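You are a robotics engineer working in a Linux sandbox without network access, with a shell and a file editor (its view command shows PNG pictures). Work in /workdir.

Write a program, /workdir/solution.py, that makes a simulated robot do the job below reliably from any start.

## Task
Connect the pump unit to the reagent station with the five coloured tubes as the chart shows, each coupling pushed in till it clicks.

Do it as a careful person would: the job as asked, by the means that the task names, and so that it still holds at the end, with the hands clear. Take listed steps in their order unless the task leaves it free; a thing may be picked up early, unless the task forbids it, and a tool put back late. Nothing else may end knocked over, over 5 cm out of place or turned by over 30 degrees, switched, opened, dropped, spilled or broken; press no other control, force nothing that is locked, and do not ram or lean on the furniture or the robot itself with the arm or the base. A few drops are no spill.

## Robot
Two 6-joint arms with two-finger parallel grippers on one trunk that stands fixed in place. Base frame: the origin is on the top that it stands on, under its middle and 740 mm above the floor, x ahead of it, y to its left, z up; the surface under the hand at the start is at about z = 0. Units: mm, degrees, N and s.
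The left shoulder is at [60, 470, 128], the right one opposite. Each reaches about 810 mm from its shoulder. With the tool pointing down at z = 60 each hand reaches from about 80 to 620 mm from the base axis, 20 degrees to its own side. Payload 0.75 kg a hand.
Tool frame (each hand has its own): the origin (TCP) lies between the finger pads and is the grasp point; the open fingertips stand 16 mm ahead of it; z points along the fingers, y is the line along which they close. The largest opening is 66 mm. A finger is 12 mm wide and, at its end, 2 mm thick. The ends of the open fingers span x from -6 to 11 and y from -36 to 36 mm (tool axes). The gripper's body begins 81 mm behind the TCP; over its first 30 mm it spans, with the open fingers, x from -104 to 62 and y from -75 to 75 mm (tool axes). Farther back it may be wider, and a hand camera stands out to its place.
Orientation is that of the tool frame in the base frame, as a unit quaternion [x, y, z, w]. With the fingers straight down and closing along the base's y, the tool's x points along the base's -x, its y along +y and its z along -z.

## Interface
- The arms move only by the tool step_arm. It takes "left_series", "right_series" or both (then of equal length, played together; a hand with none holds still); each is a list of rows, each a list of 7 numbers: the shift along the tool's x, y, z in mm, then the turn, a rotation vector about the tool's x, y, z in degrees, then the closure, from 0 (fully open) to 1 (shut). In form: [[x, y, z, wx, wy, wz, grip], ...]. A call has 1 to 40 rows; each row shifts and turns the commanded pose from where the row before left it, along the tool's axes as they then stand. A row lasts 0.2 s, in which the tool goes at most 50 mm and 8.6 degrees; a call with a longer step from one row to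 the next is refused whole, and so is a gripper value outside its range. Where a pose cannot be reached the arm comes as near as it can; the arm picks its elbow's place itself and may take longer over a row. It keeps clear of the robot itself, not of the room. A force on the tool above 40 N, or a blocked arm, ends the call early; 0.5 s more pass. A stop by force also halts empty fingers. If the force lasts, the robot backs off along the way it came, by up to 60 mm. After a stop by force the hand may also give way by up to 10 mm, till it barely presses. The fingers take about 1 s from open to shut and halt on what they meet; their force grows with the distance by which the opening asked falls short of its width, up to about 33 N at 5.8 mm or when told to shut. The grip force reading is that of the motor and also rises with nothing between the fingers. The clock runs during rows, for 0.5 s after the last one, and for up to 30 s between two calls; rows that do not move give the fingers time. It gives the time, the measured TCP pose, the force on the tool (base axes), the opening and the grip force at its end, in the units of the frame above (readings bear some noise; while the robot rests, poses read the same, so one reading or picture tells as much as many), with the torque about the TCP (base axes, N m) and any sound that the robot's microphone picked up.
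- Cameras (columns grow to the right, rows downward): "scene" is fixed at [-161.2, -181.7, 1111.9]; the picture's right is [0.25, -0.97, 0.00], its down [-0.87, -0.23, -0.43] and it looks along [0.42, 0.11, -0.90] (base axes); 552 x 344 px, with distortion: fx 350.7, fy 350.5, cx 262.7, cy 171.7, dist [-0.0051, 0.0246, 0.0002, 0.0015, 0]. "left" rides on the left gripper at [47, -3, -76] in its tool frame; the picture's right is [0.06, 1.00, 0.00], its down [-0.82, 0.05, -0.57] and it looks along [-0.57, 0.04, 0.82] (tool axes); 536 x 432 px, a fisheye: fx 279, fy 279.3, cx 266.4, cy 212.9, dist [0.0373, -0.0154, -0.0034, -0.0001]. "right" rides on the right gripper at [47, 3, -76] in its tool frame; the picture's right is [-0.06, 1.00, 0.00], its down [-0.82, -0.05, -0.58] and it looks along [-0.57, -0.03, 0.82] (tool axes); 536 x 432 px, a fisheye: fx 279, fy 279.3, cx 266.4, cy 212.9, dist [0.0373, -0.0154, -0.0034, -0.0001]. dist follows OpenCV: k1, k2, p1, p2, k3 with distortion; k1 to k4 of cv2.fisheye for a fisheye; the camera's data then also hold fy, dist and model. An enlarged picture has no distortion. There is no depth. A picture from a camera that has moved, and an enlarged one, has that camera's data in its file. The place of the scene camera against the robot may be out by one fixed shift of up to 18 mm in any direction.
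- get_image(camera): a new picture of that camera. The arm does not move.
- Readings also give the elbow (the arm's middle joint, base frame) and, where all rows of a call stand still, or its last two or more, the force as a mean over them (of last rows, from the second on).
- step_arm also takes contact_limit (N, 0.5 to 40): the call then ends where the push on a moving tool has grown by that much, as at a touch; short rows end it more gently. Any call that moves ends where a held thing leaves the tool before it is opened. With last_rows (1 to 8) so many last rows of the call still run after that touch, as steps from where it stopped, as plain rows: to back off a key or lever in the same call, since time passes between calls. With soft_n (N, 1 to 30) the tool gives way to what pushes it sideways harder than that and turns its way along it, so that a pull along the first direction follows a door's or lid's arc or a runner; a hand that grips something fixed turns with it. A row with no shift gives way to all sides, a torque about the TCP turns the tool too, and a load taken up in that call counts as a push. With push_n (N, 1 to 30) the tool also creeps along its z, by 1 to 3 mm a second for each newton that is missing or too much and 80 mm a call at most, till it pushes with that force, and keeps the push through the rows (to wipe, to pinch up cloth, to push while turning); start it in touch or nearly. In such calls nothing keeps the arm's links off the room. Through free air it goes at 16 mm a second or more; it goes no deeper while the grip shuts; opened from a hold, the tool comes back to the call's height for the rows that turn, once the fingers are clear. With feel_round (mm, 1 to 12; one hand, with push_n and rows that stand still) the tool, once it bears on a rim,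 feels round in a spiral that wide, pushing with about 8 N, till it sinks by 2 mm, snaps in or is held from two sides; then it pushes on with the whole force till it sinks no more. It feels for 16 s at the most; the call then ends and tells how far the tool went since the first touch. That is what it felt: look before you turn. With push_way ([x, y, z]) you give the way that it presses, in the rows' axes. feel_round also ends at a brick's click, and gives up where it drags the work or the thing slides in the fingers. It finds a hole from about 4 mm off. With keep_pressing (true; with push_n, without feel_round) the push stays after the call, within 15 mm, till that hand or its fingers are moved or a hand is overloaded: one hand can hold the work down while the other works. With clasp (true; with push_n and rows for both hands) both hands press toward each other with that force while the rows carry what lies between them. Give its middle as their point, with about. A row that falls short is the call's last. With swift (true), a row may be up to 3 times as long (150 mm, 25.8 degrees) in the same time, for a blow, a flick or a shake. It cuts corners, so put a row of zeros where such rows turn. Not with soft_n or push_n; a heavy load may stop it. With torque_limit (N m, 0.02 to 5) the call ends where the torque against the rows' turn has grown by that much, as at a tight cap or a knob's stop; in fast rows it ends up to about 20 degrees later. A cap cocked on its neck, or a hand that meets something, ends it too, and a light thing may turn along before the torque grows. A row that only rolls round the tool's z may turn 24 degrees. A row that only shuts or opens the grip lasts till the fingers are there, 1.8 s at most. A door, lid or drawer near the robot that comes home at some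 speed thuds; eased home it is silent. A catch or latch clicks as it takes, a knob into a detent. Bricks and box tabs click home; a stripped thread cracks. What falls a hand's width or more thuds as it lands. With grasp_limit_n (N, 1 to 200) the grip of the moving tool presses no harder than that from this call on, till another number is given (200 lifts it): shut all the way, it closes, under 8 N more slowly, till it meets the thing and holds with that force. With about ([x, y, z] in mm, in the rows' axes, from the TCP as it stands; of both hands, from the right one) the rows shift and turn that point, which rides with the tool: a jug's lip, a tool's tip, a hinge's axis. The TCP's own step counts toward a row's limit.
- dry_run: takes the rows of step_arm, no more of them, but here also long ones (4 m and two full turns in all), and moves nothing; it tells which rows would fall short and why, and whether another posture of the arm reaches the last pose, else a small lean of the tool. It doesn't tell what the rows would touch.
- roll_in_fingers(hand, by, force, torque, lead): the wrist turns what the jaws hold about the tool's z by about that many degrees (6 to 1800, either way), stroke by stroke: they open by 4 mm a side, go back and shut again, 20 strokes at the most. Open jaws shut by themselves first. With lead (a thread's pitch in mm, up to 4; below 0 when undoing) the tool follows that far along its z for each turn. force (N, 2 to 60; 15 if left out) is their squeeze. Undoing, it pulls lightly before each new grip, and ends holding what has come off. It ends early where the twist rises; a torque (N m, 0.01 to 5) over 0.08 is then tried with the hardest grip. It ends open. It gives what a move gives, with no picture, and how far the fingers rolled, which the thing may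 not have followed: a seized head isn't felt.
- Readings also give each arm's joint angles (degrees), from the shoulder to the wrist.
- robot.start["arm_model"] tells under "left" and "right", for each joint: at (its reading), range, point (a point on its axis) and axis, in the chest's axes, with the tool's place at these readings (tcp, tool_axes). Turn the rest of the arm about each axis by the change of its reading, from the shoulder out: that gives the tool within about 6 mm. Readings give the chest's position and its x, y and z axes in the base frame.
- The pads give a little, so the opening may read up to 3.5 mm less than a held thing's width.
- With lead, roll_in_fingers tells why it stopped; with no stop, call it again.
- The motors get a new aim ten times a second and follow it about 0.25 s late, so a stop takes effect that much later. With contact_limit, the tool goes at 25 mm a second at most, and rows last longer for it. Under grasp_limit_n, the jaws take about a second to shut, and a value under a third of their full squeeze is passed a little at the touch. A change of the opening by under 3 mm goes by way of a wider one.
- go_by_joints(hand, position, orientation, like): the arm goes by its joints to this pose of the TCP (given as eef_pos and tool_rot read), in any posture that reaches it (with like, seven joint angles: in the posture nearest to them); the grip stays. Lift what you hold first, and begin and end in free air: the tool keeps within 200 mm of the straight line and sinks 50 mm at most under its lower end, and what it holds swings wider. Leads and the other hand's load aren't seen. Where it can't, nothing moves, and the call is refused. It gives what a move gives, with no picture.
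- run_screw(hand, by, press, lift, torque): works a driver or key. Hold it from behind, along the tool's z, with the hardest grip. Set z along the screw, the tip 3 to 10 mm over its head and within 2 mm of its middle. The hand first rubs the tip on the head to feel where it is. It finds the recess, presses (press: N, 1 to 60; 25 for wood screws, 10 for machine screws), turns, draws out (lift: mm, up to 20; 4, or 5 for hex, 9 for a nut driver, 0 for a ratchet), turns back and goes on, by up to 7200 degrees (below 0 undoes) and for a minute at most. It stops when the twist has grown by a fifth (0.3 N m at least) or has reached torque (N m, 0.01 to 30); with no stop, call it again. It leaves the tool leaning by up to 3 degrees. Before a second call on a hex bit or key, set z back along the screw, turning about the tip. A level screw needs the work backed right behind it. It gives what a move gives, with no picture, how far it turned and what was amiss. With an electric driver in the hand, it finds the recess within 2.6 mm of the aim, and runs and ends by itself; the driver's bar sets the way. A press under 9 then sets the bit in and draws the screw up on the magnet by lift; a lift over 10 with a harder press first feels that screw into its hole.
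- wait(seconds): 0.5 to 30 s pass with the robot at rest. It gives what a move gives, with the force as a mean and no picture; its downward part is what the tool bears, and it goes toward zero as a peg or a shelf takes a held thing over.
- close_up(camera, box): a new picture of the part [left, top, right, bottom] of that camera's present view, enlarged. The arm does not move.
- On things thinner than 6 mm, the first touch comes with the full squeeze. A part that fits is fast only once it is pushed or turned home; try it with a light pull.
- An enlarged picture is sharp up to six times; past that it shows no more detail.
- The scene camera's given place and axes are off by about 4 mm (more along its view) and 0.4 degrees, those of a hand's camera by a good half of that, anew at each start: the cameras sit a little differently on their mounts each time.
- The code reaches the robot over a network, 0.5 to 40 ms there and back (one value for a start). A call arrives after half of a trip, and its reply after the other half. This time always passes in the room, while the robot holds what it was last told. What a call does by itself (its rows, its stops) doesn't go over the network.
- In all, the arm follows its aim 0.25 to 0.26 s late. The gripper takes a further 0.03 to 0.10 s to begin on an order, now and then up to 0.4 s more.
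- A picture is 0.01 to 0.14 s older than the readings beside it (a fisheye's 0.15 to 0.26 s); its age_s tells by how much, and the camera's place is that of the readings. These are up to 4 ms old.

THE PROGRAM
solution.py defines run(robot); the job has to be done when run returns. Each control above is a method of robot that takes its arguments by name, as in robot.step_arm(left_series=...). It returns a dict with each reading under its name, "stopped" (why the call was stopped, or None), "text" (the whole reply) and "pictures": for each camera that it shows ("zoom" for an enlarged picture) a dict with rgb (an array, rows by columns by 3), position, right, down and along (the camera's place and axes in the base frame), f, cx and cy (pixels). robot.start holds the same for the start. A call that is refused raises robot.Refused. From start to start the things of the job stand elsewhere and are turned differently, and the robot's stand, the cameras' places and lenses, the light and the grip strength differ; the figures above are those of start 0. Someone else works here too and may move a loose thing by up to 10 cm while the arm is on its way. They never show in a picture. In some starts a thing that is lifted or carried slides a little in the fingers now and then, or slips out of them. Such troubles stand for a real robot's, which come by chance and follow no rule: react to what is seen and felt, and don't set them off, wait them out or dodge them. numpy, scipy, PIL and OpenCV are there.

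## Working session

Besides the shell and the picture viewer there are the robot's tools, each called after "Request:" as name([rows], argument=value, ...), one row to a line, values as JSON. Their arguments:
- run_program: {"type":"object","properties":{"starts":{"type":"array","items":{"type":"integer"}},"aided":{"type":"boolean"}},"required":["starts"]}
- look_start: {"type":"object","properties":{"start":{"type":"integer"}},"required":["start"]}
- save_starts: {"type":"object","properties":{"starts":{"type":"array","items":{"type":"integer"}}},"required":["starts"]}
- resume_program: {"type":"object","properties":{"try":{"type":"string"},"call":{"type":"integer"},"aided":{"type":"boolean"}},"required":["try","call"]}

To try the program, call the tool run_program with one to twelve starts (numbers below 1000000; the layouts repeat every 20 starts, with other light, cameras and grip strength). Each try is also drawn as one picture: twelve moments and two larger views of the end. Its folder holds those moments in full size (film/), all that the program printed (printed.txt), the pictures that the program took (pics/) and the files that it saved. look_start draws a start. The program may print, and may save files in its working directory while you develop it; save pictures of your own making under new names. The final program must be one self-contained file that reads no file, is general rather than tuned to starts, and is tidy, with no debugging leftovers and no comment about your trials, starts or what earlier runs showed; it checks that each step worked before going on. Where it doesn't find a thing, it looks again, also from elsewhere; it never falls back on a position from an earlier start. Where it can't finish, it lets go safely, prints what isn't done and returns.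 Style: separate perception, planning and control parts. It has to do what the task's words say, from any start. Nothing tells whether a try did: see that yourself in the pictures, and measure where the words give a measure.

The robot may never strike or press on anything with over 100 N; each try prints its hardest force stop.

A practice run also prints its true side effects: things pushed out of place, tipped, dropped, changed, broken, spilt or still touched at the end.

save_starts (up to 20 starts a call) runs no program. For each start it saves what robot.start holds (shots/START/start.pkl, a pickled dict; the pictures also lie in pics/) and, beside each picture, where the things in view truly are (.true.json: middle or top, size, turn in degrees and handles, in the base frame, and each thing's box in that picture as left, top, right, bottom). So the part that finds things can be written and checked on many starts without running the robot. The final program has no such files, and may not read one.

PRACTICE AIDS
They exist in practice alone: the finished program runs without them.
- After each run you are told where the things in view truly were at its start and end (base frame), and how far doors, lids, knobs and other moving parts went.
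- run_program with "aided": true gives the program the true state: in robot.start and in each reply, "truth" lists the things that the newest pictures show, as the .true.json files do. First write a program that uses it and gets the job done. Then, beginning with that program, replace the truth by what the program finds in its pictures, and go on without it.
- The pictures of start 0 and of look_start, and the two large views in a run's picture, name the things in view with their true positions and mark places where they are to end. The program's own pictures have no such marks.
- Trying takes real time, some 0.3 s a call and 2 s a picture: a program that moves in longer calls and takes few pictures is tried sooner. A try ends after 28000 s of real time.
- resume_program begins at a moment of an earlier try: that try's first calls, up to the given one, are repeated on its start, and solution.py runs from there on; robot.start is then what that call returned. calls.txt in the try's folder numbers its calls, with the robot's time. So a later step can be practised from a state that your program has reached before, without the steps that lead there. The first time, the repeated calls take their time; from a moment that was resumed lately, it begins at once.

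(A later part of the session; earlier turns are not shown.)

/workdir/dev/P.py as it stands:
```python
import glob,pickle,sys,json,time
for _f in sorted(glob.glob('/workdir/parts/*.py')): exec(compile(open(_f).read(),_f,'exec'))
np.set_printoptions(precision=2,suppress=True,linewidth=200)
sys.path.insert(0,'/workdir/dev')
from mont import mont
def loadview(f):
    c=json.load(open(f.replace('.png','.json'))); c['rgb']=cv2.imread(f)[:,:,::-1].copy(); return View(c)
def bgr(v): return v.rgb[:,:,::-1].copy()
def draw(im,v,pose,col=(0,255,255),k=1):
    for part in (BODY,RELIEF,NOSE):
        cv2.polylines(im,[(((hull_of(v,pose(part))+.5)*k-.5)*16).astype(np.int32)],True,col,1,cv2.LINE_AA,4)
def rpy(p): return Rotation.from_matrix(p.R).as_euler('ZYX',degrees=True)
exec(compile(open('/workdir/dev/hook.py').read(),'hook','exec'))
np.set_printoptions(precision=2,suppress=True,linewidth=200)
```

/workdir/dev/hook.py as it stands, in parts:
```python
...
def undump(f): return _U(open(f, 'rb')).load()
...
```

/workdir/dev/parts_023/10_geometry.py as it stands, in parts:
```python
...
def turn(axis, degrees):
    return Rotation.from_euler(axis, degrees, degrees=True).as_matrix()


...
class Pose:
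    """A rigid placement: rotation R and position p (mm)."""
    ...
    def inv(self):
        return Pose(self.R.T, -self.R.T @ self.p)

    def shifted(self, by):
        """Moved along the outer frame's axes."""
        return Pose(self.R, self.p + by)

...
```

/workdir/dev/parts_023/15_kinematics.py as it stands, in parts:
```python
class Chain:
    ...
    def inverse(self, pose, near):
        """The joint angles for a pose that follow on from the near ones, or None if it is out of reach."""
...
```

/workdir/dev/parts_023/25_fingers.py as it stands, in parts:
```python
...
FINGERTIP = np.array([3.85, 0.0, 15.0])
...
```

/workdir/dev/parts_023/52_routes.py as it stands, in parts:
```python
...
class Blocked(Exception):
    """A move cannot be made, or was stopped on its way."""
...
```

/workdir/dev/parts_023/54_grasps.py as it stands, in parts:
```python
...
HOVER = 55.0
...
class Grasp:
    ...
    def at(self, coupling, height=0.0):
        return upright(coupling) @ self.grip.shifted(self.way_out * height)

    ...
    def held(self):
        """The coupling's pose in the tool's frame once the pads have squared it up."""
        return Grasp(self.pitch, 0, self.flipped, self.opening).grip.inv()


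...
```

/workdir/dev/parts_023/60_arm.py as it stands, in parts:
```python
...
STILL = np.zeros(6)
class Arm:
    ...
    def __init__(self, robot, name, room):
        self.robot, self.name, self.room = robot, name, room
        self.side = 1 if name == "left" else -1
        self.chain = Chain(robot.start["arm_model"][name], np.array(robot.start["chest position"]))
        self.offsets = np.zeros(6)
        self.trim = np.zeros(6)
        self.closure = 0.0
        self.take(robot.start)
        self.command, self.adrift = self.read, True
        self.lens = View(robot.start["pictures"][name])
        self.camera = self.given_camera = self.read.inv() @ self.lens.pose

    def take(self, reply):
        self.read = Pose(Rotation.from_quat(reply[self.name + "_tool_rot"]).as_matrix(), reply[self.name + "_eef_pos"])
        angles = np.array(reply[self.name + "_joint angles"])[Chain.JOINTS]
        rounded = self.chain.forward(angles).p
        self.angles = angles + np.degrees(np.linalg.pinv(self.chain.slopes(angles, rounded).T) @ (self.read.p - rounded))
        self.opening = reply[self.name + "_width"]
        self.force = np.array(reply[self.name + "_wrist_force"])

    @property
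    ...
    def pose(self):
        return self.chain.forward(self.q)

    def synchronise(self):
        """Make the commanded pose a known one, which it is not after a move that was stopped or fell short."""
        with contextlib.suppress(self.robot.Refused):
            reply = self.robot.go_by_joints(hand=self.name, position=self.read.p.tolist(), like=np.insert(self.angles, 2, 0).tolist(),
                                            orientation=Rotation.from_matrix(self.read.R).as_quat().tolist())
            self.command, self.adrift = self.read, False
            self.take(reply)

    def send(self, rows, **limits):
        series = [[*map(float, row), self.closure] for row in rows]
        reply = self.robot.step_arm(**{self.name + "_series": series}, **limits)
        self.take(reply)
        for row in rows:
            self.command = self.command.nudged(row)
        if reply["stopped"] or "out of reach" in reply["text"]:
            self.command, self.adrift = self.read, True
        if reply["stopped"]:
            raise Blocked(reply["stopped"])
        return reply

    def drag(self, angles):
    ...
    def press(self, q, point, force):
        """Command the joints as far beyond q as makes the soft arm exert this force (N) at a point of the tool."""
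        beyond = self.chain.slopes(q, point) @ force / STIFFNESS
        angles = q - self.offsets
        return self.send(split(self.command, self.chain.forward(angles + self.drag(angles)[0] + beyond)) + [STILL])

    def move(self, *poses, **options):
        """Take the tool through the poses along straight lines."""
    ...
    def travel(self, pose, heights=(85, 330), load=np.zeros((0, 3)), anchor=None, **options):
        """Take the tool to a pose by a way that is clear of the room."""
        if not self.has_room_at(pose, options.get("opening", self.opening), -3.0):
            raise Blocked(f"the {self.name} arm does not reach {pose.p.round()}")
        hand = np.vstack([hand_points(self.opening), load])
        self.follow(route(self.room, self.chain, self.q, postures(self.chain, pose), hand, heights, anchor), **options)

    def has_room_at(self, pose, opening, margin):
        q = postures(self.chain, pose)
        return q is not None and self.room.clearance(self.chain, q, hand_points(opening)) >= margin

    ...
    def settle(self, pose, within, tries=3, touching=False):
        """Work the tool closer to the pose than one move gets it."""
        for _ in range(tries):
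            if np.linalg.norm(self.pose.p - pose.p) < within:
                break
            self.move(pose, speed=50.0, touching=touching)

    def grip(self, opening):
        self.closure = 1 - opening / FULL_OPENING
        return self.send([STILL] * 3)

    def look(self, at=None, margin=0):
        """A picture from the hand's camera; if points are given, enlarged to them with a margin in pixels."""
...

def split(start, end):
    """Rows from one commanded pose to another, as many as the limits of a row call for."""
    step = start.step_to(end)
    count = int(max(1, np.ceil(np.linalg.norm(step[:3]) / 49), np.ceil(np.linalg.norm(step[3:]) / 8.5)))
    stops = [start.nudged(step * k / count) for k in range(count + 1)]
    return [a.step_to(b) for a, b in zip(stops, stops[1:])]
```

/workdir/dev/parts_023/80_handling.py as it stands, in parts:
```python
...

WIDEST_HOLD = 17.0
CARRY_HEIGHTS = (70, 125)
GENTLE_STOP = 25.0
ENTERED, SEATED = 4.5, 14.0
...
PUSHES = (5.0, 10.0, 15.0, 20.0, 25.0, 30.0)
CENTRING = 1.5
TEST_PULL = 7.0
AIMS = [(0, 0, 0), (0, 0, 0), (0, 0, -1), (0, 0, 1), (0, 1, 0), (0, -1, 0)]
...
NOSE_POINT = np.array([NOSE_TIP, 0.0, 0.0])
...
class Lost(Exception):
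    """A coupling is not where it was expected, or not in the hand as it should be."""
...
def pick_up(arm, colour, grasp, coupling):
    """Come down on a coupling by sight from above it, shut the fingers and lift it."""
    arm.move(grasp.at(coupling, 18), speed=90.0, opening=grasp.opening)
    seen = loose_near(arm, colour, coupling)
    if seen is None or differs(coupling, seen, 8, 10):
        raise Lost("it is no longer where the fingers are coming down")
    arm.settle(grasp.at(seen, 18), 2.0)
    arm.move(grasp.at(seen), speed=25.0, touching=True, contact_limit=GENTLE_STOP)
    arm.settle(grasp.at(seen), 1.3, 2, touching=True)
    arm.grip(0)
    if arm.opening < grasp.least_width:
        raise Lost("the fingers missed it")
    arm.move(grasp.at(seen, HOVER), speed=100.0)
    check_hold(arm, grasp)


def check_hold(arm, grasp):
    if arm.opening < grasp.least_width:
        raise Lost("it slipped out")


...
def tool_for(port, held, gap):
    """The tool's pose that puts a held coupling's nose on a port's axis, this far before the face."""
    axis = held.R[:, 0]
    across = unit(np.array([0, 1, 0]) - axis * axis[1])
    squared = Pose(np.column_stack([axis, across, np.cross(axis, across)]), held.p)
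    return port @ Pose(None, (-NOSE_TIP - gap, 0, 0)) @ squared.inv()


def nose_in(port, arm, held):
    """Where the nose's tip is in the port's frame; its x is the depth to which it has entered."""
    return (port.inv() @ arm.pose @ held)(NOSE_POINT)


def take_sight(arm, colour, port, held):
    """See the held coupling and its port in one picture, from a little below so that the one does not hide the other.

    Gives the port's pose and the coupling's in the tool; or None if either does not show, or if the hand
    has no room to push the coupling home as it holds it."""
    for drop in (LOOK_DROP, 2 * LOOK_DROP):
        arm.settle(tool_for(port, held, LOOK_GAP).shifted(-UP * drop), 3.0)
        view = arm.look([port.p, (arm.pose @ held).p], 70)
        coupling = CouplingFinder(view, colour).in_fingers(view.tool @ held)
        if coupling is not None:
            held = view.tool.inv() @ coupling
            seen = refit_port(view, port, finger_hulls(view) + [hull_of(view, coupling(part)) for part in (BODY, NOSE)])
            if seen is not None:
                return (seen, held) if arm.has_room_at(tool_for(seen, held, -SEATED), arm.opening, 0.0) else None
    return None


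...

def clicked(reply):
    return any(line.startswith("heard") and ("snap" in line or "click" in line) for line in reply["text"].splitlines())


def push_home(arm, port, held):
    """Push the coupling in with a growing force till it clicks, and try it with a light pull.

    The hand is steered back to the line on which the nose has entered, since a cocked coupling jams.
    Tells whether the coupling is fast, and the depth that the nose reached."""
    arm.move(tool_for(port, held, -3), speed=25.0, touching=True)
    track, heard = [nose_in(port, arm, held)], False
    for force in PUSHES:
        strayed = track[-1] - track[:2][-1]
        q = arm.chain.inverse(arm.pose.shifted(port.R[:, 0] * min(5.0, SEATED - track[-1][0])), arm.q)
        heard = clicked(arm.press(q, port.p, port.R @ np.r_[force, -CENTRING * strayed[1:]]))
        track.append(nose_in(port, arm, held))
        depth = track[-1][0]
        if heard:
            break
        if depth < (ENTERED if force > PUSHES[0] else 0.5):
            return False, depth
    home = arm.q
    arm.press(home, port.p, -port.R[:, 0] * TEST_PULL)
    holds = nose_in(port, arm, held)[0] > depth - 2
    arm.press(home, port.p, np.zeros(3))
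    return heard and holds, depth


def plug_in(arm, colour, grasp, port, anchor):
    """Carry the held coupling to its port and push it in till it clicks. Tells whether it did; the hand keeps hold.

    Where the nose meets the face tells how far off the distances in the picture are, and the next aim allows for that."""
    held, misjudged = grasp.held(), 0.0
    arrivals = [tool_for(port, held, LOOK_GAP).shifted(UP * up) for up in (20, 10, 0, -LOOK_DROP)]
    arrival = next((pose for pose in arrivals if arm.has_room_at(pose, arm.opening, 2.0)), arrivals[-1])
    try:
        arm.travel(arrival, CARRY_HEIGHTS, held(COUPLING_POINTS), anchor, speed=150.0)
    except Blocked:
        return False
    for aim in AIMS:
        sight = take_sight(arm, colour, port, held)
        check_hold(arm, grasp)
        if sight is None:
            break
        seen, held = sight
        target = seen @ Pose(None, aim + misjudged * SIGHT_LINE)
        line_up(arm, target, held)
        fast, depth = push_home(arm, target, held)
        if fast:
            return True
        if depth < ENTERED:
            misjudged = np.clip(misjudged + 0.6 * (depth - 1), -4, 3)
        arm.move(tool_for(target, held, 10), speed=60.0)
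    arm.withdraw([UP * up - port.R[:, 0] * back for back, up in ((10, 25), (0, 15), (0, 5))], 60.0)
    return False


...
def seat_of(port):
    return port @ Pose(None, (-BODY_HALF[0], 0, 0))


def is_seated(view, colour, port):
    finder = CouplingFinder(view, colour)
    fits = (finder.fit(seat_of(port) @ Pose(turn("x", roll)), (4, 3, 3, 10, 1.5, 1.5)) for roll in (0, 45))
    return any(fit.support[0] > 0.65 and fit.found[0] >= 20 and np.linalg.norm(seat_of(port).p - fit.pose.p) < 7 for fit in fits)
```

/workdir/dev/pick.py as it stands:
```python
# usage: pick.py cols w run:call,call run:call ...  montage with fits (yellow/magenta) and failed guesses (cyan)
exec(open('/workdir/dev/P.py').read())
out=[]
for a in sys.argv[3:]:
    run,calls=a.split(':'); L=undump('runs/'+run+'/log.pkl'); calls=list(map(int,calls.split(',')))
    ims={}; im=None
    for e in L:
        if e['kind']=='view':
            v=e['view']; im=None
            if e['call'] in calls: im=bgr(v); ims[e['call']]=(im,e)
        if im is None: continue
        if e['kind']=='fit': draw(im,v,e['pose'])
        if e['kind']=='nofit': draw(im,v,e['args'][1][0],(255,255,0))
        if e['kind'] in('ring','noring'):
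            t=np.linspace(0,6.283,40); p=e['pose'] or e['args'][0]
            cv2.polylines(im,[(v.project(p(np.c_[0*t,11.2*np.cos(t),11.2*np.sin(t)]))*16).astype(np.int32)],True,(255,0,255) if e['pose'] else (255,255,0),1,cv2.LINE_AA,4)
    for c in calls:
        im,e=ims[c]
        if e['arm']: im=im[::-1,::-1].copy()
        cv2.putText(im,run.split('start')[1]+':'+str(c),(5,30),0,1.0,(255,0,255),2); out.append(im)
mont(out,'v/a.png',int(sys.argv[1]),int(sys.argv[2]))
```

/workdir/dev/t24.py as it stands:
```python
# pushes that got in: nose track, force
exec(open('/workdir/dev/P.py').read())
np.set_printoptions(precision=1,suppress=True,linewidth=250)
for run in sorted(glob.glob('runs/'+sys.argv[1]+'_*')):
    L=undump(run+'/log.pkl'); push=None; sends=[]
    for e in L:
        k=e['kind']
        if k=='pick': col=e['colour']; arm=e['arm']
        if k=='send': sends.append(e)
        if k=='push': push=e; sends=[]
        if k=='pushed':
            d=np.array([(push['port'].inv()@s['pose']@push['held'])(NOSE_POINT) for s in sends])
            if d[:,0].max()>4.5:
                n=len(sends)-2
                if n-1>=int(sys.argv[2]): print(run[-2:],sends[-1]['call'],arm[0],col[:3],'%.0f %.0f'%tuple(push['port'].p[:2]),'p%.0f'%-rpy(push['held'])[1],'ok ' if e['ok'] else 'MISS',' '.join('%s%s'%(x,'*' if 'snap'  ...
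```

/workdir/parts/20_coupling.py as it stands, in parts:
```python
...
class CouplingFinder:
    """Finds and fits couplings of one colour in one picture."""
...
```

```bash
cd /workdir && cat runs/023_start113/printed.txt | head -20; python3 dev/story.py runs/023_start113 | cut -c1-260; cat dev/t28.py
```

```text
Trouble with the blue coupling for the station: stopped in row 2 (right hand): the arm was blocked; the commanded pose is now the measured one
Trouble with the blue coupling for the station: it is not to be seen where it lay
Trouble with the blue coupling for the station: it was not found
Trouble with the blue coupling for the station: it was not found
Trouble with the blue coupling for the station: it was not found
Trouble with the blue coupling for the station: it was not found
open: ['the blue coupling for the station']

#39 l blue [402 207 91] -> [397 205 11 / 91 -0 -1] (0, -20, 0, 34, -1) shift w15.0
#52 l blue [358 144 71] -> [355 149 12 / 82 0 -1] (38, 0, 0, 34, -1) D w14.8 | *13.8 ok
#84 r blue [445 -327 -73] -> [441 -324 7 / -72 -1 0] (30, 20, 0, 24, -1) D w15.0 |  !109 stopped in row 2 (right hand): the arm was blocked; the commanded pose is now th
#119 r blue [458 -47 2] nofit@121
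#131 r red [389 -258 -87] -> [386 -257 8 / -87 -1 0] (38, 10, 0, 34, -1) D w14.8 | *13.9 ok
#162 l red [368 322 82] -> [364 318 10 / 82 -0 -0] (38, 0, 0, 34, -1) D w15.1 | *15.2 ok
#194 r green [344 -347 -76] -> [341 -345 8 / -76 0 -0] (38, 0, 0, 34, -1) D w15.1 |  miss-0.1 | *14.7 ok
#235 l green [326 205 60] -> [322 204 11 / 60 0 -0] (38, 0, 0, 34, -1) D w14.7 | *13.6 ok
#265 l black [288 331 93] -> [285 329 9 / 91 -1 1] (38, 0, 0, 34, -1) D w15.1 | *14.5 ok
#300 r black [280 -270 -65] -> [278 -269 6 / -64 -2 -0] (38, 0, 0, 34, -1) D w15.0 | *14.2 ok
#330 l yellow [217 391 88] -> [215 386 10 / 87 1 -0] (38, 0, 0, 34, -1) D w15.0 | *13.7 ok
#360 r yellow [195 -223 -87] -> [194 -221 11 / -86 1 -0] (38, 0, 0, 34, -1) D w15.3 | *13.1 ok
# sends in a range
exec(open('/workdir/dev/P.py').read())
np.set_printoptions(precision=0,suppress=True,linewidth=250)
L=undump('runs/'+sys.argv[1]+'/log.pkl'); lo,hi=int(sys.argv[2]),int(sys.argv[3])
for e in L:
    if e['kind']=='send' and lo<=e['call']<=hi: print(e['call'],e['arm'][0],e['rows'],e['pose'].p,e['command'].p-e['read'].p,e['angles'],'F',e['force'],'w',e['opening'],e['text'][:330] if 'stops so' not in e['text'][:10] else '')
```

```bash
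cd /workdir && python3 dev/t24.py 023 4 | cut -c1-250
```

```text
01 97 l red 455 48 p38 ok  [ 2.1 -0.7 -0.2] [4.8 0.1 0.1] [8.6 0.2 0.4] [13.   0.1  0.1] [14.7  0.1  0.2]* F [-19.  -2.  -2.]
01 127 r red 455 -165 p28 ok  [ 2.1 -0.3 -1. ] [ 4.4 -1.  -1.1] [ 8.3 -1.5 -1.2] [11.3 -1.3 -1.1] [14.7 -1.4 -1. ]* F [-21.  -3.  -6.]
01 157 l blu 456 156 p29 ok  [ 2.4 -0.1  0.2] [4.4 0.1 0.3] [7.5 0.2 0.5] [ 9.8 -0.1  0.2] [13.9  0.   0.6]* F [-23.   2.  -6.]
01 189 l bla 456 102 p38 ok  [2.3 0.1 0.1] [ 4.2  0.3 -0.2] [ 8.2  0.7 -0.3] [10.4  0.6 -0.3] [14.4  0.2 -0.2]* F [-15.  -3.  -5.]
01 220 l gre 459 264 p38 ok  [ 1.9 -0.3 -0.7] [ 4.3  0.1 -0.5] [ 7.7  0.2 -0.4] [10.  -0.  -0.2] [13.8  0.  -0.4]* F [-22.   1.  -4.]
01 251 r bla 454 -273 p30 ok  [ 2.5  0.1 -0.5] [ 4.6 -0.3 -0.6] [ 7.9 -0.7 -0.7] [10.7 -0.7 -0.6] [14.2 -0.9 -0.1]* F [-14.  -0.  -9.]
01 291 r blu 455 -56 p38 ok  [ 2.1 -0.3 -0.7] [ 3.8 -0.8 -0.9] [ 8.2 -1.2 -1. ] [10.5 -1.5 -1.2] [14.6 -1.6 -1.3]* F [-20.  -3.  -6.]
01 320 r gre 455 -110 p38 ok  [ 0.6  0.9 -0.8] [ 3.9 -1.2 -0.1] [ 6.9 -1.  -0.3] [10.1 -1.3 -0.6] [14.3 -1.7 -0.4]* F [-21.  -2.  -5.]
01 350 r yel 455 -218 p37 ok  [ 2.3 -0.4 -0.4] [ 4.8 -0.6 -0.1] [ 7.5 -1.  -0.2] [10.8 -1.2 -0.1] [13.5 -1.3  0. ]* F [-21.  -3.  -6.]
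03 136 r red 466 -149 p39 ok  [2.1 0.6 0.4] [4.  0.8 0.6] [7.7 0.6 0.5] [10.2  1.1  0.4] [12.8  1.5  0.5]* F [-22.  -3.  -5.]
03 170 l blu 461 167 p34 ok  [ 0.9 -0.1 -0.8] [3.8 0.7 0.5] [7.7 0.8 0.5] [9.9 0.6 0.6] [13.9  0.7  0.7]* F [-19.   2.  -5.]
03 201 l bla 462 114 p39 ok  [ 2.2 -0.3 -0.1] [ 4.5  0.5 -0.2] [ 9.2  0.6 -0. ] [12.7  0.6 -0.1] [14.7  0.6 -0.1]* F [-20.   1.  -3.]
03 318 r gre 465 -94 p38 ok  [ 0.9  0.9 -0.7] [2.5 0.3 0.3] [6.  0.7 0.1] [8.6 0.6 0.5] [12.4  1.2  0.6]* F [-23.  -3.  -4.]
03 376 l yel 460 222 p37 ok  [ 1.2 -0.3 -0.6] [3.4 0.2 0.2] [7.3 0.1 0.1] [11.4 -0.1  0.1] [13.6  0.4  0.2]* F [-21.  -1.  -3.]
09 75 r red 307 -212 p39 ok  [ 1.5  0.9 -0.3] [ 4.6  0.2 -0.1] [8.2 0.  0.4] [10.2 -0.1  0.6] [14.2 -0.   0.5]* F [-19.  -1.  -6.]
09 303 r bla 307 -319 p39 ok  [ 1.6 -0.2 -1. ] [ 4.8 -0.3 -1.1] [ 8.6 -0.3 -0.7] [12.6 -0.6 -0.9] [14.4 -0.2 -0.7]* F [-16.  -1.  -6.]
12 140 l gre 356 216 p38 ok  [ 1.1  0.3 -1.1] [ 3.6  0.3 -0.5] [ 6.9 -0.1 -0.2] [11.1 -0.1 -0.2] [13.8 -0.4 -0. ]* F [-20.  -0.  -1.]
12 230 r gre 354 -158 p38 ok  [ 2.4 -0.3  0.4] [ 4.9 -0.5  0.4] [ 7.3 -0.9  0.4] [10.5 -0.9  0.6] [13.2 -1.   0.9]* F [-19.  -1.  -5.]
12 290 l yel 356 163 p38 ok  [ 1.4 -0.  -0. ] [ 3.9 -0.1  0.3] [7.4 0.4 0.5] [9.4 0.3 0.6] [13.1 -0.   0.4]* F [-19.   2.  -5.]
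13 75 l blu 457 163 p39 ok  [ 2.1 -0.3 -0.3] [ 4.4 -0.2  0.2] [ 8.3 -0.1  0.5] [10.1 -0.4  1.3] [13.8 -0.3  1.8]* F [-18.   2.  -3.]
13 185 l red 457 55 p38 ok  [2.3 0.5 0.5] [3.8 0.2 0.1] [9.  0.4 0.5] [11.2  0.1  1. ] [15.2  0.1  1.2]* F [-18.  -2.  -3.]
13 226 r gre 458 -106 p38 ok  [ 2.4  0.5 -1. ] [ 4.8 -0.1 -0.6] [ 8.5 -0.5 -0.3] [10.8 -0.5  0.1] [14.7 -0.1  0.7]* F [-14.   3.  -3.]
13 256 l gre 456 271 p38 ok  [ 2.9 -0.1 -0.2] [ 4.2 -0.1 -0. ] [ 8.  -0.2  0. ] [ 9.6 -0.3  0.4] [12.3 -0.4  1.2] [13.6 -0.6  1.1]* F [-22.  -1.  -4.]
13 291 l bla 457 109 p38 ok  [2.3 0.2 0.1] [ 3.9  0.2 -0.2] [8.1 0.5 0.4] [10.2  0.1  0.7] [14.5  0.1  0.5]* F [-18.   2.  -6.]
13 321 r bla 460 -268 p38 ok  [ 2.2  0.  -0.5] [ 4.1 -0.1 -0.5] [ 7.6 -0.1 -0.8] [11.4 -0.  -0.5] [14.2 -0.  -0.1]* F [-21.  -0.  -6.]
13 351 l yel 456 217 p38 ok  [ 1.4 -0.1 -0.5] [ 2.8 -0.4  0.1] [6.1 0.1 1.1] [ 9.7 -0.1  1.4] [13.7 -0.2  1.5]* F [-16.   1.  -3.]
13 386 r yel 460 -214 p38 ok  [ 1.  -0.7 -0.2] [ 3.1 -0.6 -0.3] [ 7.1 -0.5  0.2] [10.7 -0.7  0.1] [13.1 -0.4  0.7]* F [-21.  -0.  -4.]
14 84 l red 357 5 p38 ok  [ 1.1 -0.3 -1.7] [ 3.9  0.1 -2.5] [ 7.8  0.1 -2.7] [ 9.7  0.4 -2.5] [13.5  0.3 -2.2]* F [-18.   3.  -4.]
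14 341 r gre 358 -153 p38 ok  [ 1.5 -0.3  0. ] [ 4.1 -0.6  0.3] [ 7.6 -0.7  0.2] [11.6 -0.7  0.4] [13.4 -0.8  0.2]* F [-20.  -1.  -5.]
15 74 l bla 453 59 p38 ok  [ 2.1 -0.2 -0.1] [ 4.2 -0.2  0.3] [7.9 0.1 0.2] [10.6  0.1  0.4] [14.4  0.2  0.7]* F [-20.   1.  -5.]
15 104 r red 457 -208 p39 ok  [ 2.8 -0.2 -0.7] [ 4.8 -0.2 -0.6] [ 8.4 -0.  -0.4] [10.3 -0.1 -0.4] [13.9  0.   0. ]* F [-20.  -2.  -4.]
15 136 l red 453 5 p39 ok  [2.2 0.1 0.5] [2.7 0.3 0.5] [ 5.4  0.5 -0.3] [10.3  0.5 -0.2] [15.1  0.5 -0.2]* F [-20.   3.  -7.]
15 166 r bla 457 -315 p39 ok  [ 2.7  0.2 -0.1] [6.5 0.3 0.9] [9.8 0.3 0.9] [13.3  0.5  0.7] [15.2  0.4  0.8]* F [-18.   0.  -5.]
15 195 l gre 453 222 p38 ok  [ 2.4 -0.3  0. ] [ 4.5 -0.1 -0.2] [ 7.8  0.  -0.1] [11.5 -0.2  0.3] [13.9 -0.   0.3]* F [-21.   2.  -5.]
15 281 r blu 455 -99 p37 ok  [ 0.8  0.2 -0.8] [ 3.8 -0.3  0.1] [ 7.3 -0.4 -0. ] [10.7 -0.4  0.2] [13.7 -0.6 -0.2]* F [-24.  -4.  -5.]
15 338 l blu 453 113 p38 ok  [ 1.5  0.2 -0.3] [3.7 0.1 0. ] [7.6 0.3 0.2] [9.8 0.4 0.4] [13.3  0.3  0.1]* F [-21.   3.  -6.]
15 367 r yel 457 -261 p38 ok  [ 1.   0.2 -0.4] [ 3.4 -0.2  0.3] [ 6.7 -0.2  0.3] [ 9.2 -0.3  0.2] [13.1 -0.2  0.8]* F [-22.  -2.  -4.]
15 398 l yel 453 168 p37 ok  [ 1.5 -0.5 -0. ] [ 3.4 -0.2  0.2] [ 7.  -0.3  0.2] [ 9.2 -0.2  0.3] [13.3 -0.   0.5]* F [-20.   1.  -5.]
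16 78 r red 361 -209 p38 ok  [ 1.6 -0.1  0.3] [ 3.5 -0.4 -0.1] [ 6.5 -0.4  0.2] [ 8.7 -0.6  0.4] [11.9 -0.7  0.3] [13.7 -0.7  0.5]* F [-22.  -2.  -6.]
16 244 l bla 359 55 p38 ok  [ 2.  -0.8 -0.1] [ 4.3 -0.5 -0.3] [ 8.8 -0.9 -0.4] [12.9 -1.  -0.3] [14.3 -1.1 -0. ]* F [-18.  -3.  -3.]
16 273 r bla 360 -317 p38 ok  [ 1.6  0.3 -0.7] [ 4.7 -0.3 -0.2] [ 8.3 -0.4 -0.2] [12.2 -0.5 -0.3] [14.1 -0.7  0.1]* F [-18.  -1.  -8.]
16 304 r gre 361 -155 p39 ok  [ 1.8 -0.  -0.1] [4.2 0.  0. ] [ 6.8 -0.3  0.2] [10.5 -0.3 -0.1] [13.2 -0.2  0.2]* F [-21.  -2.  -4.]
19 194 r red 363 -211 p39 ok  [ 2.  -0.2  0. ] [4.6 0.  0.4] [7.6 0.1 0.4] [ 9.8 -0.3  0.4] [13.6 -0.   0.6]* F [-19.  -2.  -5.]
19 283 r gre 364 -157 p38 ok  [ 1.6  0.1 -0.1] [4.2 0.1 0.3] [ 7.8 -0.   0.3] [11.3  0.   0.2] [13.5  0.2  0.4]* F [-19.  -1.  -6.]
19 350 r yel 361 -265 p38 ok  [ 2.  -0.3 -0.4] [4.7 0.1 0.2] [ 8.1 -0.1  0.3] [11.3  0.1  0.2] [13.9 -0.1  0.5]* F [-14.   1. -10.]
```

```bash
cd /workdir && python3 dev/story.py runs/023_start113 84-118 v | cut -c1-600; python3 dev/t28.py 023_start113 100 113; python3 dev/pick.py 4 400 023_start113:86,88,96,97,98,99,100,101,102; cat v/multi.txt
```

```text
#84 r blue [445 -327 -73] -> [441 -324 7 / -72 -1 0] (30, 20, 0, 24, -1) D w15.0 | 
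     held [ 4.9 -0.4 20.9] [-178.6  -29.8  174.5] [ 0.9  0.3 -1. ] [ 6.4 -1.6  1.5] [ 8.3 -1.5  2.7] [ 9.1 -1.2  2.8] [10.5 -1.4  3.3] [19.5 -2.2  6.6] !109 stopped in row 2 (right hand): the arm was blocked; the commanded pose is now th [17.6 -3.3  5.8] [ 0.6 -3.8 55. ] [-137.3 -419.4  229.1]
100 r 2 [420. -51.  80.] [ 3.  0. 22.] [ 57.  32.  77. -27.  57.  72.] F [ 4.  7. -1.] w 15.0 
101 r 2 [421. -51.  84.] [ 5.  3. 24.] [ 57.  31.  77. -27.  58.  71.] F [-1.  1. -2.] w 15.0 
102 r 2 [421. -50.  85.] [4. 1. 8.] [ 57.  31.  77. -27.  57.  72.] F [-2. -4.  1.] w 15.0 
103 r 2 [422. -51.  84.] [4. 1. 8.] [ 57.  31.  77. -27.  57.  72.] F [-2. -2.  1.] w 15.0 
104 r 3 [425. -51.  82.] [ 6.  1. 11.] [ 56.  32.  76. -26.  58.  71.] F [-7. -9.  2.] w 15.0 
105 r 2 [430. -53.  84.] [15. -5. 16.] [ 56.  32.  75. -26.  58.  70.] F [-7. -4. -2.] w 14.9 
106 r 2 [432. -53.  85.] [ 32. -17.  20.] [ 56.  32.  75. -26.  58.  70.] F [-15.  -7.  -2.] w 15.2 
107 r 2 [433. -53.  85.] [ 46. -29.  20.] [ 55.  33.  75. -26.  58.  69.] F [-19.  -5.  -1.] w 15.2 
108 r 2 [434. -53.  86.] [ 59. -41.  23.] [ 55.  33.  75. -26.  58.  69.] F [-23.  -4.   2.] w 15.2 
109 r 2 [443. -54.  88.] [0. 0. 0.] [ 55.  33.  74. -27.  57.  69.] F [ 2. -0. -5.] w 15.2 
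110 r 3 [441. -55.  88.] [2. 1. 1.] [ 55.  33.  74. -27.  58.  69.] F [ 1. -1. -1.] w 32.0 
112 r 4 [424. -55. 137.] [ 2.  4. 26.] [ 56.  28.  73. -25.  64.  67.] F [ 1.  0. -3.] w 32.0 
113 r 12 [ 299. -469.  326.] [ 0. -2.  2.] [ -1. -20.  91.   3. 108.   2.] F [-1.  0. -2.] w 32.0 Traceback (most recent call last):
  File "/workdir/dev/pick.py", line 18, in <module>
    im,e=ims[c]
         ~~~^^^
KeyError: 97
```

View /workdir/v/a.png

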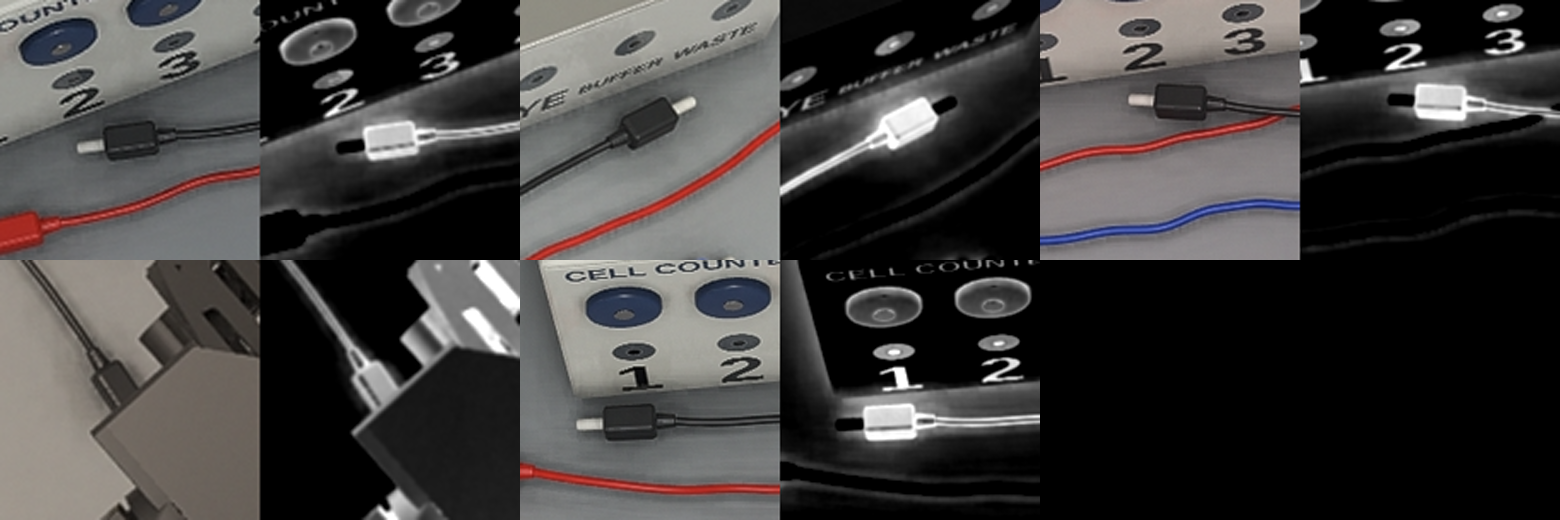

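```bash
cd /workdir && grep -n -E "close_up|get_image" runs/023_start113/calls.txt | awk -F'[: ]+' '$2>=84 && $2<=125' | cut -c1-90; cat dev/pick.py; tail -5 runs/023_start113/calls.txt | cut -c1-200
```

```text
84:84 138.5 s close_up
86:86 148.4 s close_up
88:88 149.9 s close_up
96:96 160.3 s close_up
114:114 179.5 s close_up
115:115 179.5 s close_up
116:116 179.6 s close_up
117:117 179.6 s close_up
118:118 179.6 s close_up
119:119 179.6 s close_up
121:121 194.5 s close_up
122:122 195.4 s get_image
# usage: pick.py cols w run:call,call run:call ...  montage with fits (yellow/magenta) and failed guesses (cyan)
exec(open('/workdir/dev/P.py').read())
out=[]
for a in sys.argv[3:]:
    run,calls=a.split(':'); L=undump('runs/'+run+'/log.pkl'); calls=list(map(int,calls.split(',')))
    ims={}; im=None
    for e in L:
        if e['kind']=='view':
            v=e['view']; im=None
            if e['call'] in calls: im=bgr(v); ims[e['call']]=(im,e)
        if im is None: continue
        if e['kind']=='fit': draw(im,v,e['pose'])
        if e['kind']=='nofit': draw(im,v,e['args'][1][0],(255,255,0))
        if e['kind'] in('ring','noring'):
            t=np.linspace(0,6.283,40); p=e['pose'] or e['args'][0]
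            cv2.polylines(im,[(v.project(p(np.c_[0*t,11.2*np.cos(t),11.2*np.sin(t)]))*16).astype(np.int32)],True,(255,0,255) if e['pose'] else (255,255,0),1,cv2.LINE_AA,4)
    for c in calls:
        im,e=ims[c]
        if e['arm']: im=im[::-1,::-1].copy()
        cv2.putText(im,run.split('start')[1]+':'+str(c),(5,30),0,1.0,(255,0,255),2); out.append(im)
mont(out,'v/a.png',int(sys.argv[1]),int(sys.argv[2]))
490 632.5 s step_arm
491 632.5 s close_up
492 633.8 s step_arm
493 635.1 s step_arm
494 637.5 s step_arm
```

```bash
cd /workdir && python3 dev/pick.py 3 500 023_start113:86,88,96,121,122,117; cat v/multi.txt
```

```text
(no output)
```

View /workdir/v/a.png

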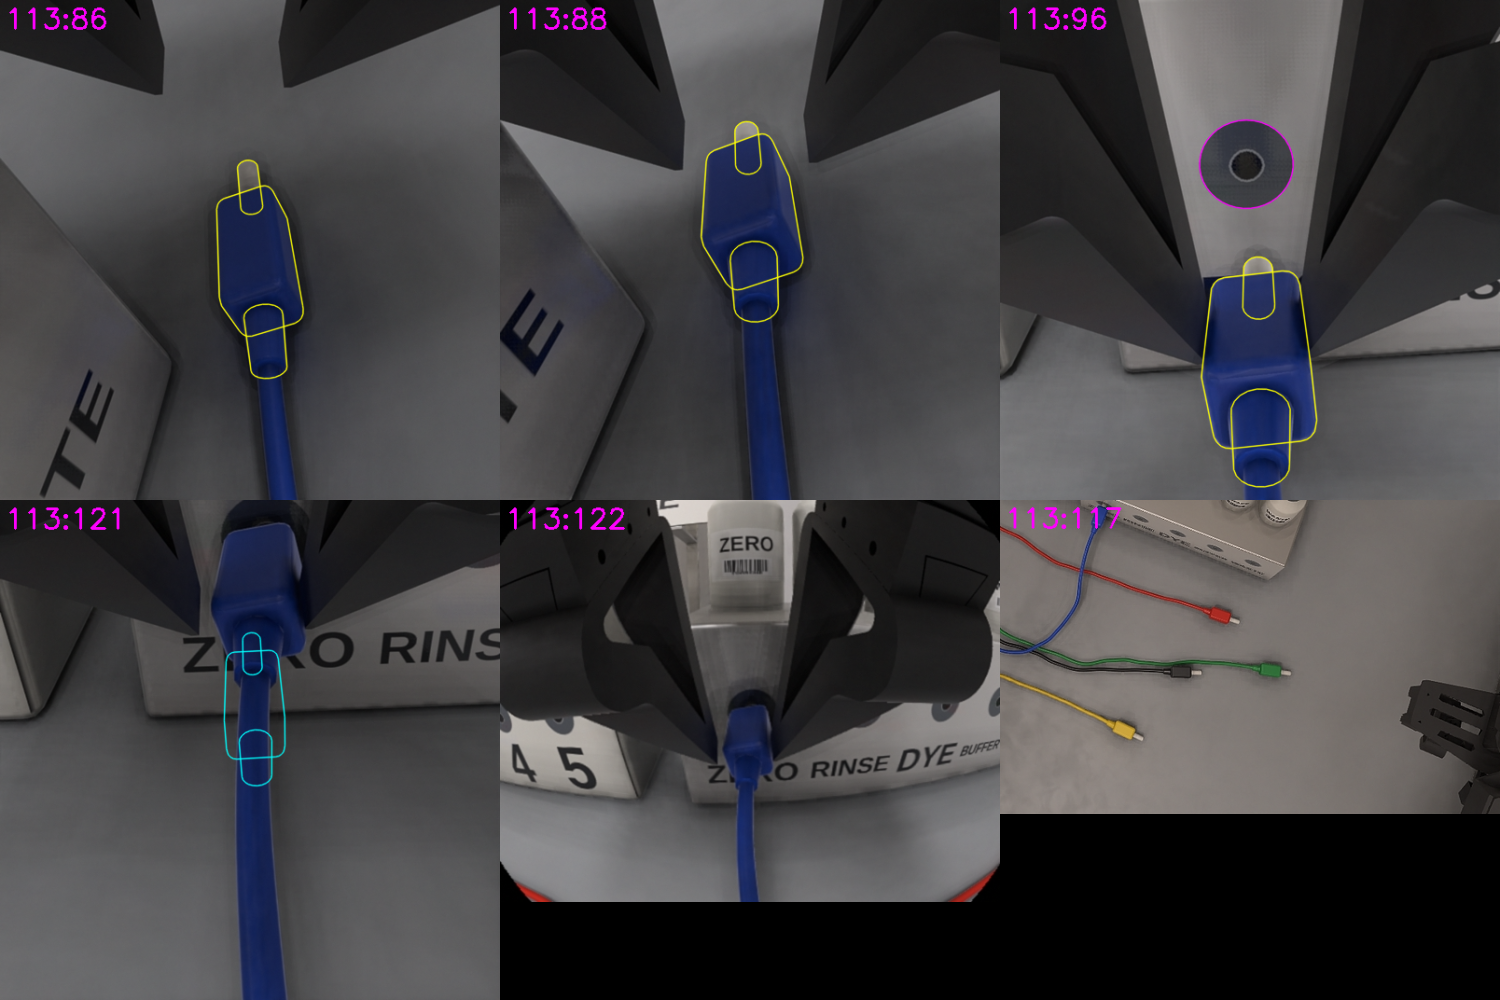

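```bash
cd /workdir && cat parts/25_fingers.py parts/15_kinematics.py && cat > dev/t32.py <<'EOF'
# how deep in the fingers the coupling sat, per push
exec(open('/workdir/dev/P.py').read())
np.set_printoptions(precision=1,suppress=True,linewidth=250)
R=[]
for run in sorted(sum((glob.glob(f'runs/{b}_*') for b in sys.argv[1:]),[])):
    L=undump(run+'/log.pkl'); push=None
    for e in L:
        k=e['kind']
        if k=='chosen': g=e['grasp']
        if k=='send' and push: sends.append(e)
        if k=='push': push=e; sends=[]; R.append([run[-3:],g,push['held'].inv()(FINGERTIP),None,sends,push])
        if k=='pushed': R[-1][3]=e['ok']; push=None
tips=np.array([r[2] for r in R]); print(len(R),np.percentile(tips,[0,5,25,50,75,95,100],axis=0).T)
for r in R:
    if r[2][2]>1.5 or abs(r[2][0]+1)>4: print(r[0],r[1],r[2],r[3],np.array([(r[5]['port'].inv()@s['pose']@r[5]['held'])(NOSE_POINT)[0] for s in r[4][:7]]))
EOF
python3 dev/t32.py 023; cat v/multi.txt
```

```text
# ---------------------------------------------------------------- perception: the hand's own fingers

FINGER = np.array([[8.5, 0.1, 16], [8.5, 2.1, 16], [-1.2, 0.1, 15.4], [-1.2, 2.1, 15.4],
                   [20, 29, -42.3], [20, 6, -42.3], [-26.7, 7.1, -56.3], [-26.7, 25, -56.3]])
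FINGERTIP = np.array([3.85, 0.0, 15.0])


def fingers(opening):
    """The corners of both fingers in the tool's frame."""
    one = FINGER + [0, max(opening, 0) / 2, 0]
    return [one, one * [1, -1, 1]]


def finger_hulls(view):
    return [hull_of(view, view.tool(finger)) for finger in fingers(view.opening)] if view.tool else []


def fingertip_shift(view):
    """How far the fingers stand from where the camera's data put them (tool axes), or None if they do not show."""
    dark = view.paint.darkness()

    def parts_at(pose):
        parts = []
        for finger in fingers(view.opening):
            points, normals = outline(view, pose, finger, 0.6 * view.scale_at(pose.p))
            near_tip = (points[:, 2] > -12) & view.shows(view.project(pose(points)), 5)
            parts.append((dark, points[near_tip], normals[near_tip]))
        return parts

    points, normals = (np.vstack([part[k] for part in parts_at(view.tool)]) for k in (1, 2))
    shifts = np.array(list(itertools.product(np.arange(-9, 9.1, 1.5), repeat=3)))
    edge = contrast(dark, view.project(view.tool(points + shifts[:, None])), normals, 1.2 * view.scale_at(view.tool.p))
    start = view.tool @ Pose(None, shifts[np.argmax(edge - 0.002 * np.linalg.norm(shifts, axis=1))])
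    fit = fit_outline(view, parts_at, start, (3, 3, 3, 0.01, 0.01, 0.01), (3, 2, 1.5, 0.8, 0.8))
    return view.tool.step_to(fit.pose)[:3] if min(fit.support) > 0.7 else None
class Chain:
    """One arm's kinematics, from the robot's own model of it."""

    JOINTS = [0, 1, 3, 4, 5, 6]

    def __init__(self, model, chest):
        self.at = np.array(model["at"])[self.JOINTS]
        self.limits = np.array(model["range"])[self.JOINTS]
        self.points = np.array(model["point"])[self.JOINTS] + chest
        self.axes = np.array([unit(np.array(model["axis"][k])) for k in self.JOINTS])
        self.skew = np.array([np.cross(np.eye(3), a) for a in self.axes])
        self.tool = Pose(Rotation.from_matrix(np.array(model["tool_axes"]).T).as_matrix(), model["tcp"] + chest)

    def links(self, q):
        """The tool's pose, and each joint's point and axis."""
        R, p, points, axes = np.eye(3), np.zeros(3), [], []
        for point, axis, K, a in zip(self.points, self.axes, self.skew, np.radians(q - self.at)):
            points.append(R @ point + p)
            axes.append(R @ axis)
            R = R @ (np.eye(3) + np.sin(a) * K + (1 - np.cos(a)) * K @ K)
            p = points[-1] - R @ point
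        return Pose(R, p) @ self.tool, np.array(points), np.array(axes)

    def forward(self, q):
        return self.links(q)[0]

    def slopes(self, q, point):
        """How a point that rides on the tool moves with each joint (mm a radian, a row for each joint)."""
        _, points, axes = self.links(q)
        return np.cross(axes, point - points)

    def allows(self, q, margin):
        return bool(np.all((q > self.limits[:, 0] + margin) & (q < self.limits[:, 1] - margin)))

    def inverse(self, pose, near):
        """The joint angles for a pose that follow on from the near ones, or None if it is out of reach."""
        q = np.array(near, float)
        for _ in range(40):
            now, points, axes = self.links(q)
            error = np.r_[pose.p - now.p, 200 * cv2.Rodrigues(pose.R @ now.R.T)[0].ravel()]
            if np.abs(error).max() < 0.01:
                return q
            slopes = np.c_[np.cross(axes, now.p - points), 200 * axes].T
            step = np.degrees(np.linalg.solve(slopes.T @ slopes + np.eye(6), slopes.T @ error))
            q += step * min(1.0, 20 / np.abs(step).max())
        return None


def hand_pose(position, heading, pitch, roll=0.0):
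    """The tool pointing down, leaned toward the heading by pitch and then about the heading by roll."""
    return Pose(turn("z", heading) @ turn("x", roll) @ turn("y", -pitch) @ np.diag([-1.0, 1.0, -1.0]), position)

98 [[-7.  -2.1 -1.1 -0.6  0.   0.7  1.8]
 [-0.7 -0.6 -0.4 -0.3 -0.1  0.   0.1]
 [-3.2 -2.9 -2.3 -1.8 -0.9  1.3  5.6]]
113 (38, 0, 0, 34, -1) [-7.  -0.2  2.3] True [ 2.1  4.4  8.3 10.1 13.8 13.6 13.7]
113 (30, 20, 0, 24, -1) [-2.1 -0.2  5.6] None [ 0.9  6.4  8.3  9.1 10.5 19.5 17.6]
115 (38, 20, 0, 24, -1) [-1.9 -0.3  2. ] True [ 2.8  4.8  8.4 10.3 13.9 13.7 13.7]
```

```bash
cd /workdir && cat v/multi.txt; python3 - <<'EOF'
def sub(p, old, new):
    s=open(p).read(); assert s.count(old)==1,(p,old,s.count(old)); open(p,'w').write(s.replace(old,new))
A='parts/60_arm.py'; H='parts/80_handling.py'; J='parts/90_job.py'
sub(A,"        self.closure = 0.0\n        self.take(robot.start)","        self.closure = 0.0\n        self.clicks = 0\n        self.take(robot.start)")
sub(A,"        self.take(reply)\n        for row in rows:","        self.take(reply)\n        self.clicks += clicked(reply)\n        for row in rows:")
sub(A,'''        if reply["stopped"]:
            raise Blocked(reply["stopped"])
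        return reply
''','''        if reply["stopped"]:
            raise Blocked(reply["stopped"])
''')
sub(A,"        return self.send(split(self.command","        self.send(split(self.command")
sub(A,"        return self.send([STILL] * 3)","        self.send([STILL] * 3)")
sub(A,"        self.force = np.array(reply[self.name + \"_wrist_force\"])\n","")
sub(A,"def split(start, end):",'''def clicked(reply):
    return any(line.startswith("heard") and ("snap" in line or "click" in line) for line in reply["text"].splitlines())


def split(start, end):''')
s=open(H).read()
old=s[s.index('def clicked(reply):'):s.index('def plug_in(')]
new='''def push_home(arm, port, held):
    """Push the coupling in with a growing force till it clicks, and try it with a light pull.

    The hand is steered back to the line on which the nose has entered, since a cocked coupling jams.
    Tells whether the coupling is fast, and the depth that the nose reached."""
    inward, clicks = port.R[:, 0], arm.clicks
    with contextlib.suppress(Blocked):
        arm.move(tool_for(port, held, -3), speed=25.0, touching=True)
        track = [nose_in(port, arm, held)]
        for force in PUSHES:
            strayed = track[-1] - track[:2][-1]
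            q = arm.chain.inverse(arm.pose.shifted(inward * min(5.0, SEATED - track[-1][0])), arm.q)
            arm.press(arm.q if q is None else q, port.p, port.R @ np.r_[force, -CENTRING * strayed[1:]])
            track.append(nose_in(port, arm, held))
            if arm.clicks > clicks or track[-1][0] < (ENTERED if force > PUSHES[0] else 0.5):
                break
    home, depth = arm.q, nose_in(port, arm, held)[0]
    if arm.clicks == clicks:
        return False, depth
    arm.press(home, port.p, -inward * TEST_PULL)
    holds = nose_in(port, arm, held)[0] > depth - 2
    arm.press(home, port.p, inward * LAST_PUSH)
    arm.press(arm.q, port.p, np.zeros(3))
    return holds, depth


'''
s=s.replace(old,new)
old=s[s.index('def is_seated('):]
new='''def find_in_port(view, colour, port):
    """The pose of a coupling that has its nose in the port, wholly or in part; or None."""
    finder, seat = CouplingFinder(view, colour), seat_of(port)
    for out, roll in itertools.product((0, 7), (0, 45)):
        fit = finder.fit(seat @ Pose(turn("x", roll), (-out, 0, 0)), (4, 3, 3, 10, 1.5 + out / 2, 1.5 + out / 2))
        if fit.support[0] > 0.65 and fit.found[0] >= 20 and np.linalg.norm(seat.inv()(fit.pose.p) + (out, 0, 0)) < 7:
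            return fit.pose
    return None


def draw_from_port(arm, colour, grasp, port):
    """Grasp a coupling that hangs in its port without being fast, and draw it out."""
    seat = seat_of(port)
    arm.travel(grasp.at(seat @ Pose(None, (-10, 0, 0)), 20), opening=grasp.opening)
    seen = find_in_port(arm.look(seat.p, 110), colour, port)
    if seen is None:
        raise Lost("it does not show in its port from close by")
    shut_on(arm, grasp, Pose(port.R, seen.p))
    arm.move(arm.pose.shifted(-25 * port.R[:, 0]), speed=25.0, touching=True, contact_limit=GENTLE_STOP)
    check_hold(arm, grasp)
'''
s=s.replace(old,new); open(H,'w').write(s)
sub(H,"TEST_PULL = 7.0","TEST_PULL, LAST_PUSH = 7.0, 18.0")
sub(H,"WIDEST_HOLD = 17.0","WIDEST_HOLD, SHALLOWEST_HOLD = 17.0, 3.5")
sub(H,'''    arm.settle(grasp.at(seen, 18), 2.0)
    arm.move(grasp.at(seen), speed=25.0, touching=True, contact_limit=GENTLE_STOP)
    arm.settle(grasp.at(seen), 1.3, 2, touching=True)
    arm.grip(0)
    if arm.opening < grasp.least_width:
        raise Lost("the fingers missed it")
    arm.move(grasp.at(seen, HOVER), speed=100.0)
    check_hold(arm, grasp)
''','''    shut_on(arm, grasp, seen)
    arm.move(grasp.at(seen, HOVER), speed=100.0)
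    check_hold(arm, grasp)


def shut_on(arm, grasp, coupling):
    arm.settle(grasp.at(coupling, 18), 2.0)
    arm.move(grasp.at(coupling), speed=25.0, touching=True, contact_limit=GENTLE_STOP)
    arm.settle(grasp.at(coupling), 1.3, 2, touching=True)
    arm.grip(0)
    if arm.opening < grasp.least_width:
        raise Lost("the fingers missed it")
''')
sub(H,'''    Gives the port's pose and the coupling's in the tool; or None if either does not show, or if the hand
    has no room to push the coupling home as it holds it."""''','''    Gives the port's pose and the coupling's in the tool; or None if either does not show, or if the hand
    cannot push the coupling home as it holds it."""''')
sub(H,'''                return (seen, held) if arm.has_room_at(tool_for(seen, held, -SEATED), arm.opening, 0.0) else None
''','''                firm = held.inv()(FINGERTIP)[2] < SHALLOWEST_HOLD
                return (seen, held) if firm and arm.has_room_at(tool_for(seen, held, -SEATED), arm.opening, 0.0) else None
''')
EOF
sed -n '/^def plug_in/,/^def release/p' parts/80_handling.py | head -5
```

```text
def plug_in(arm, colour, grasp, port, anchor):
    """Carry the held coupling to its port and push it in till it clicks. Tells whether it did; the hand keeps hold.

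    Where the nose meets the face tells how far off the distances in the picture are, and the next aim allows for that."""
    held, misjudged = grasp.held(), 0.0
```

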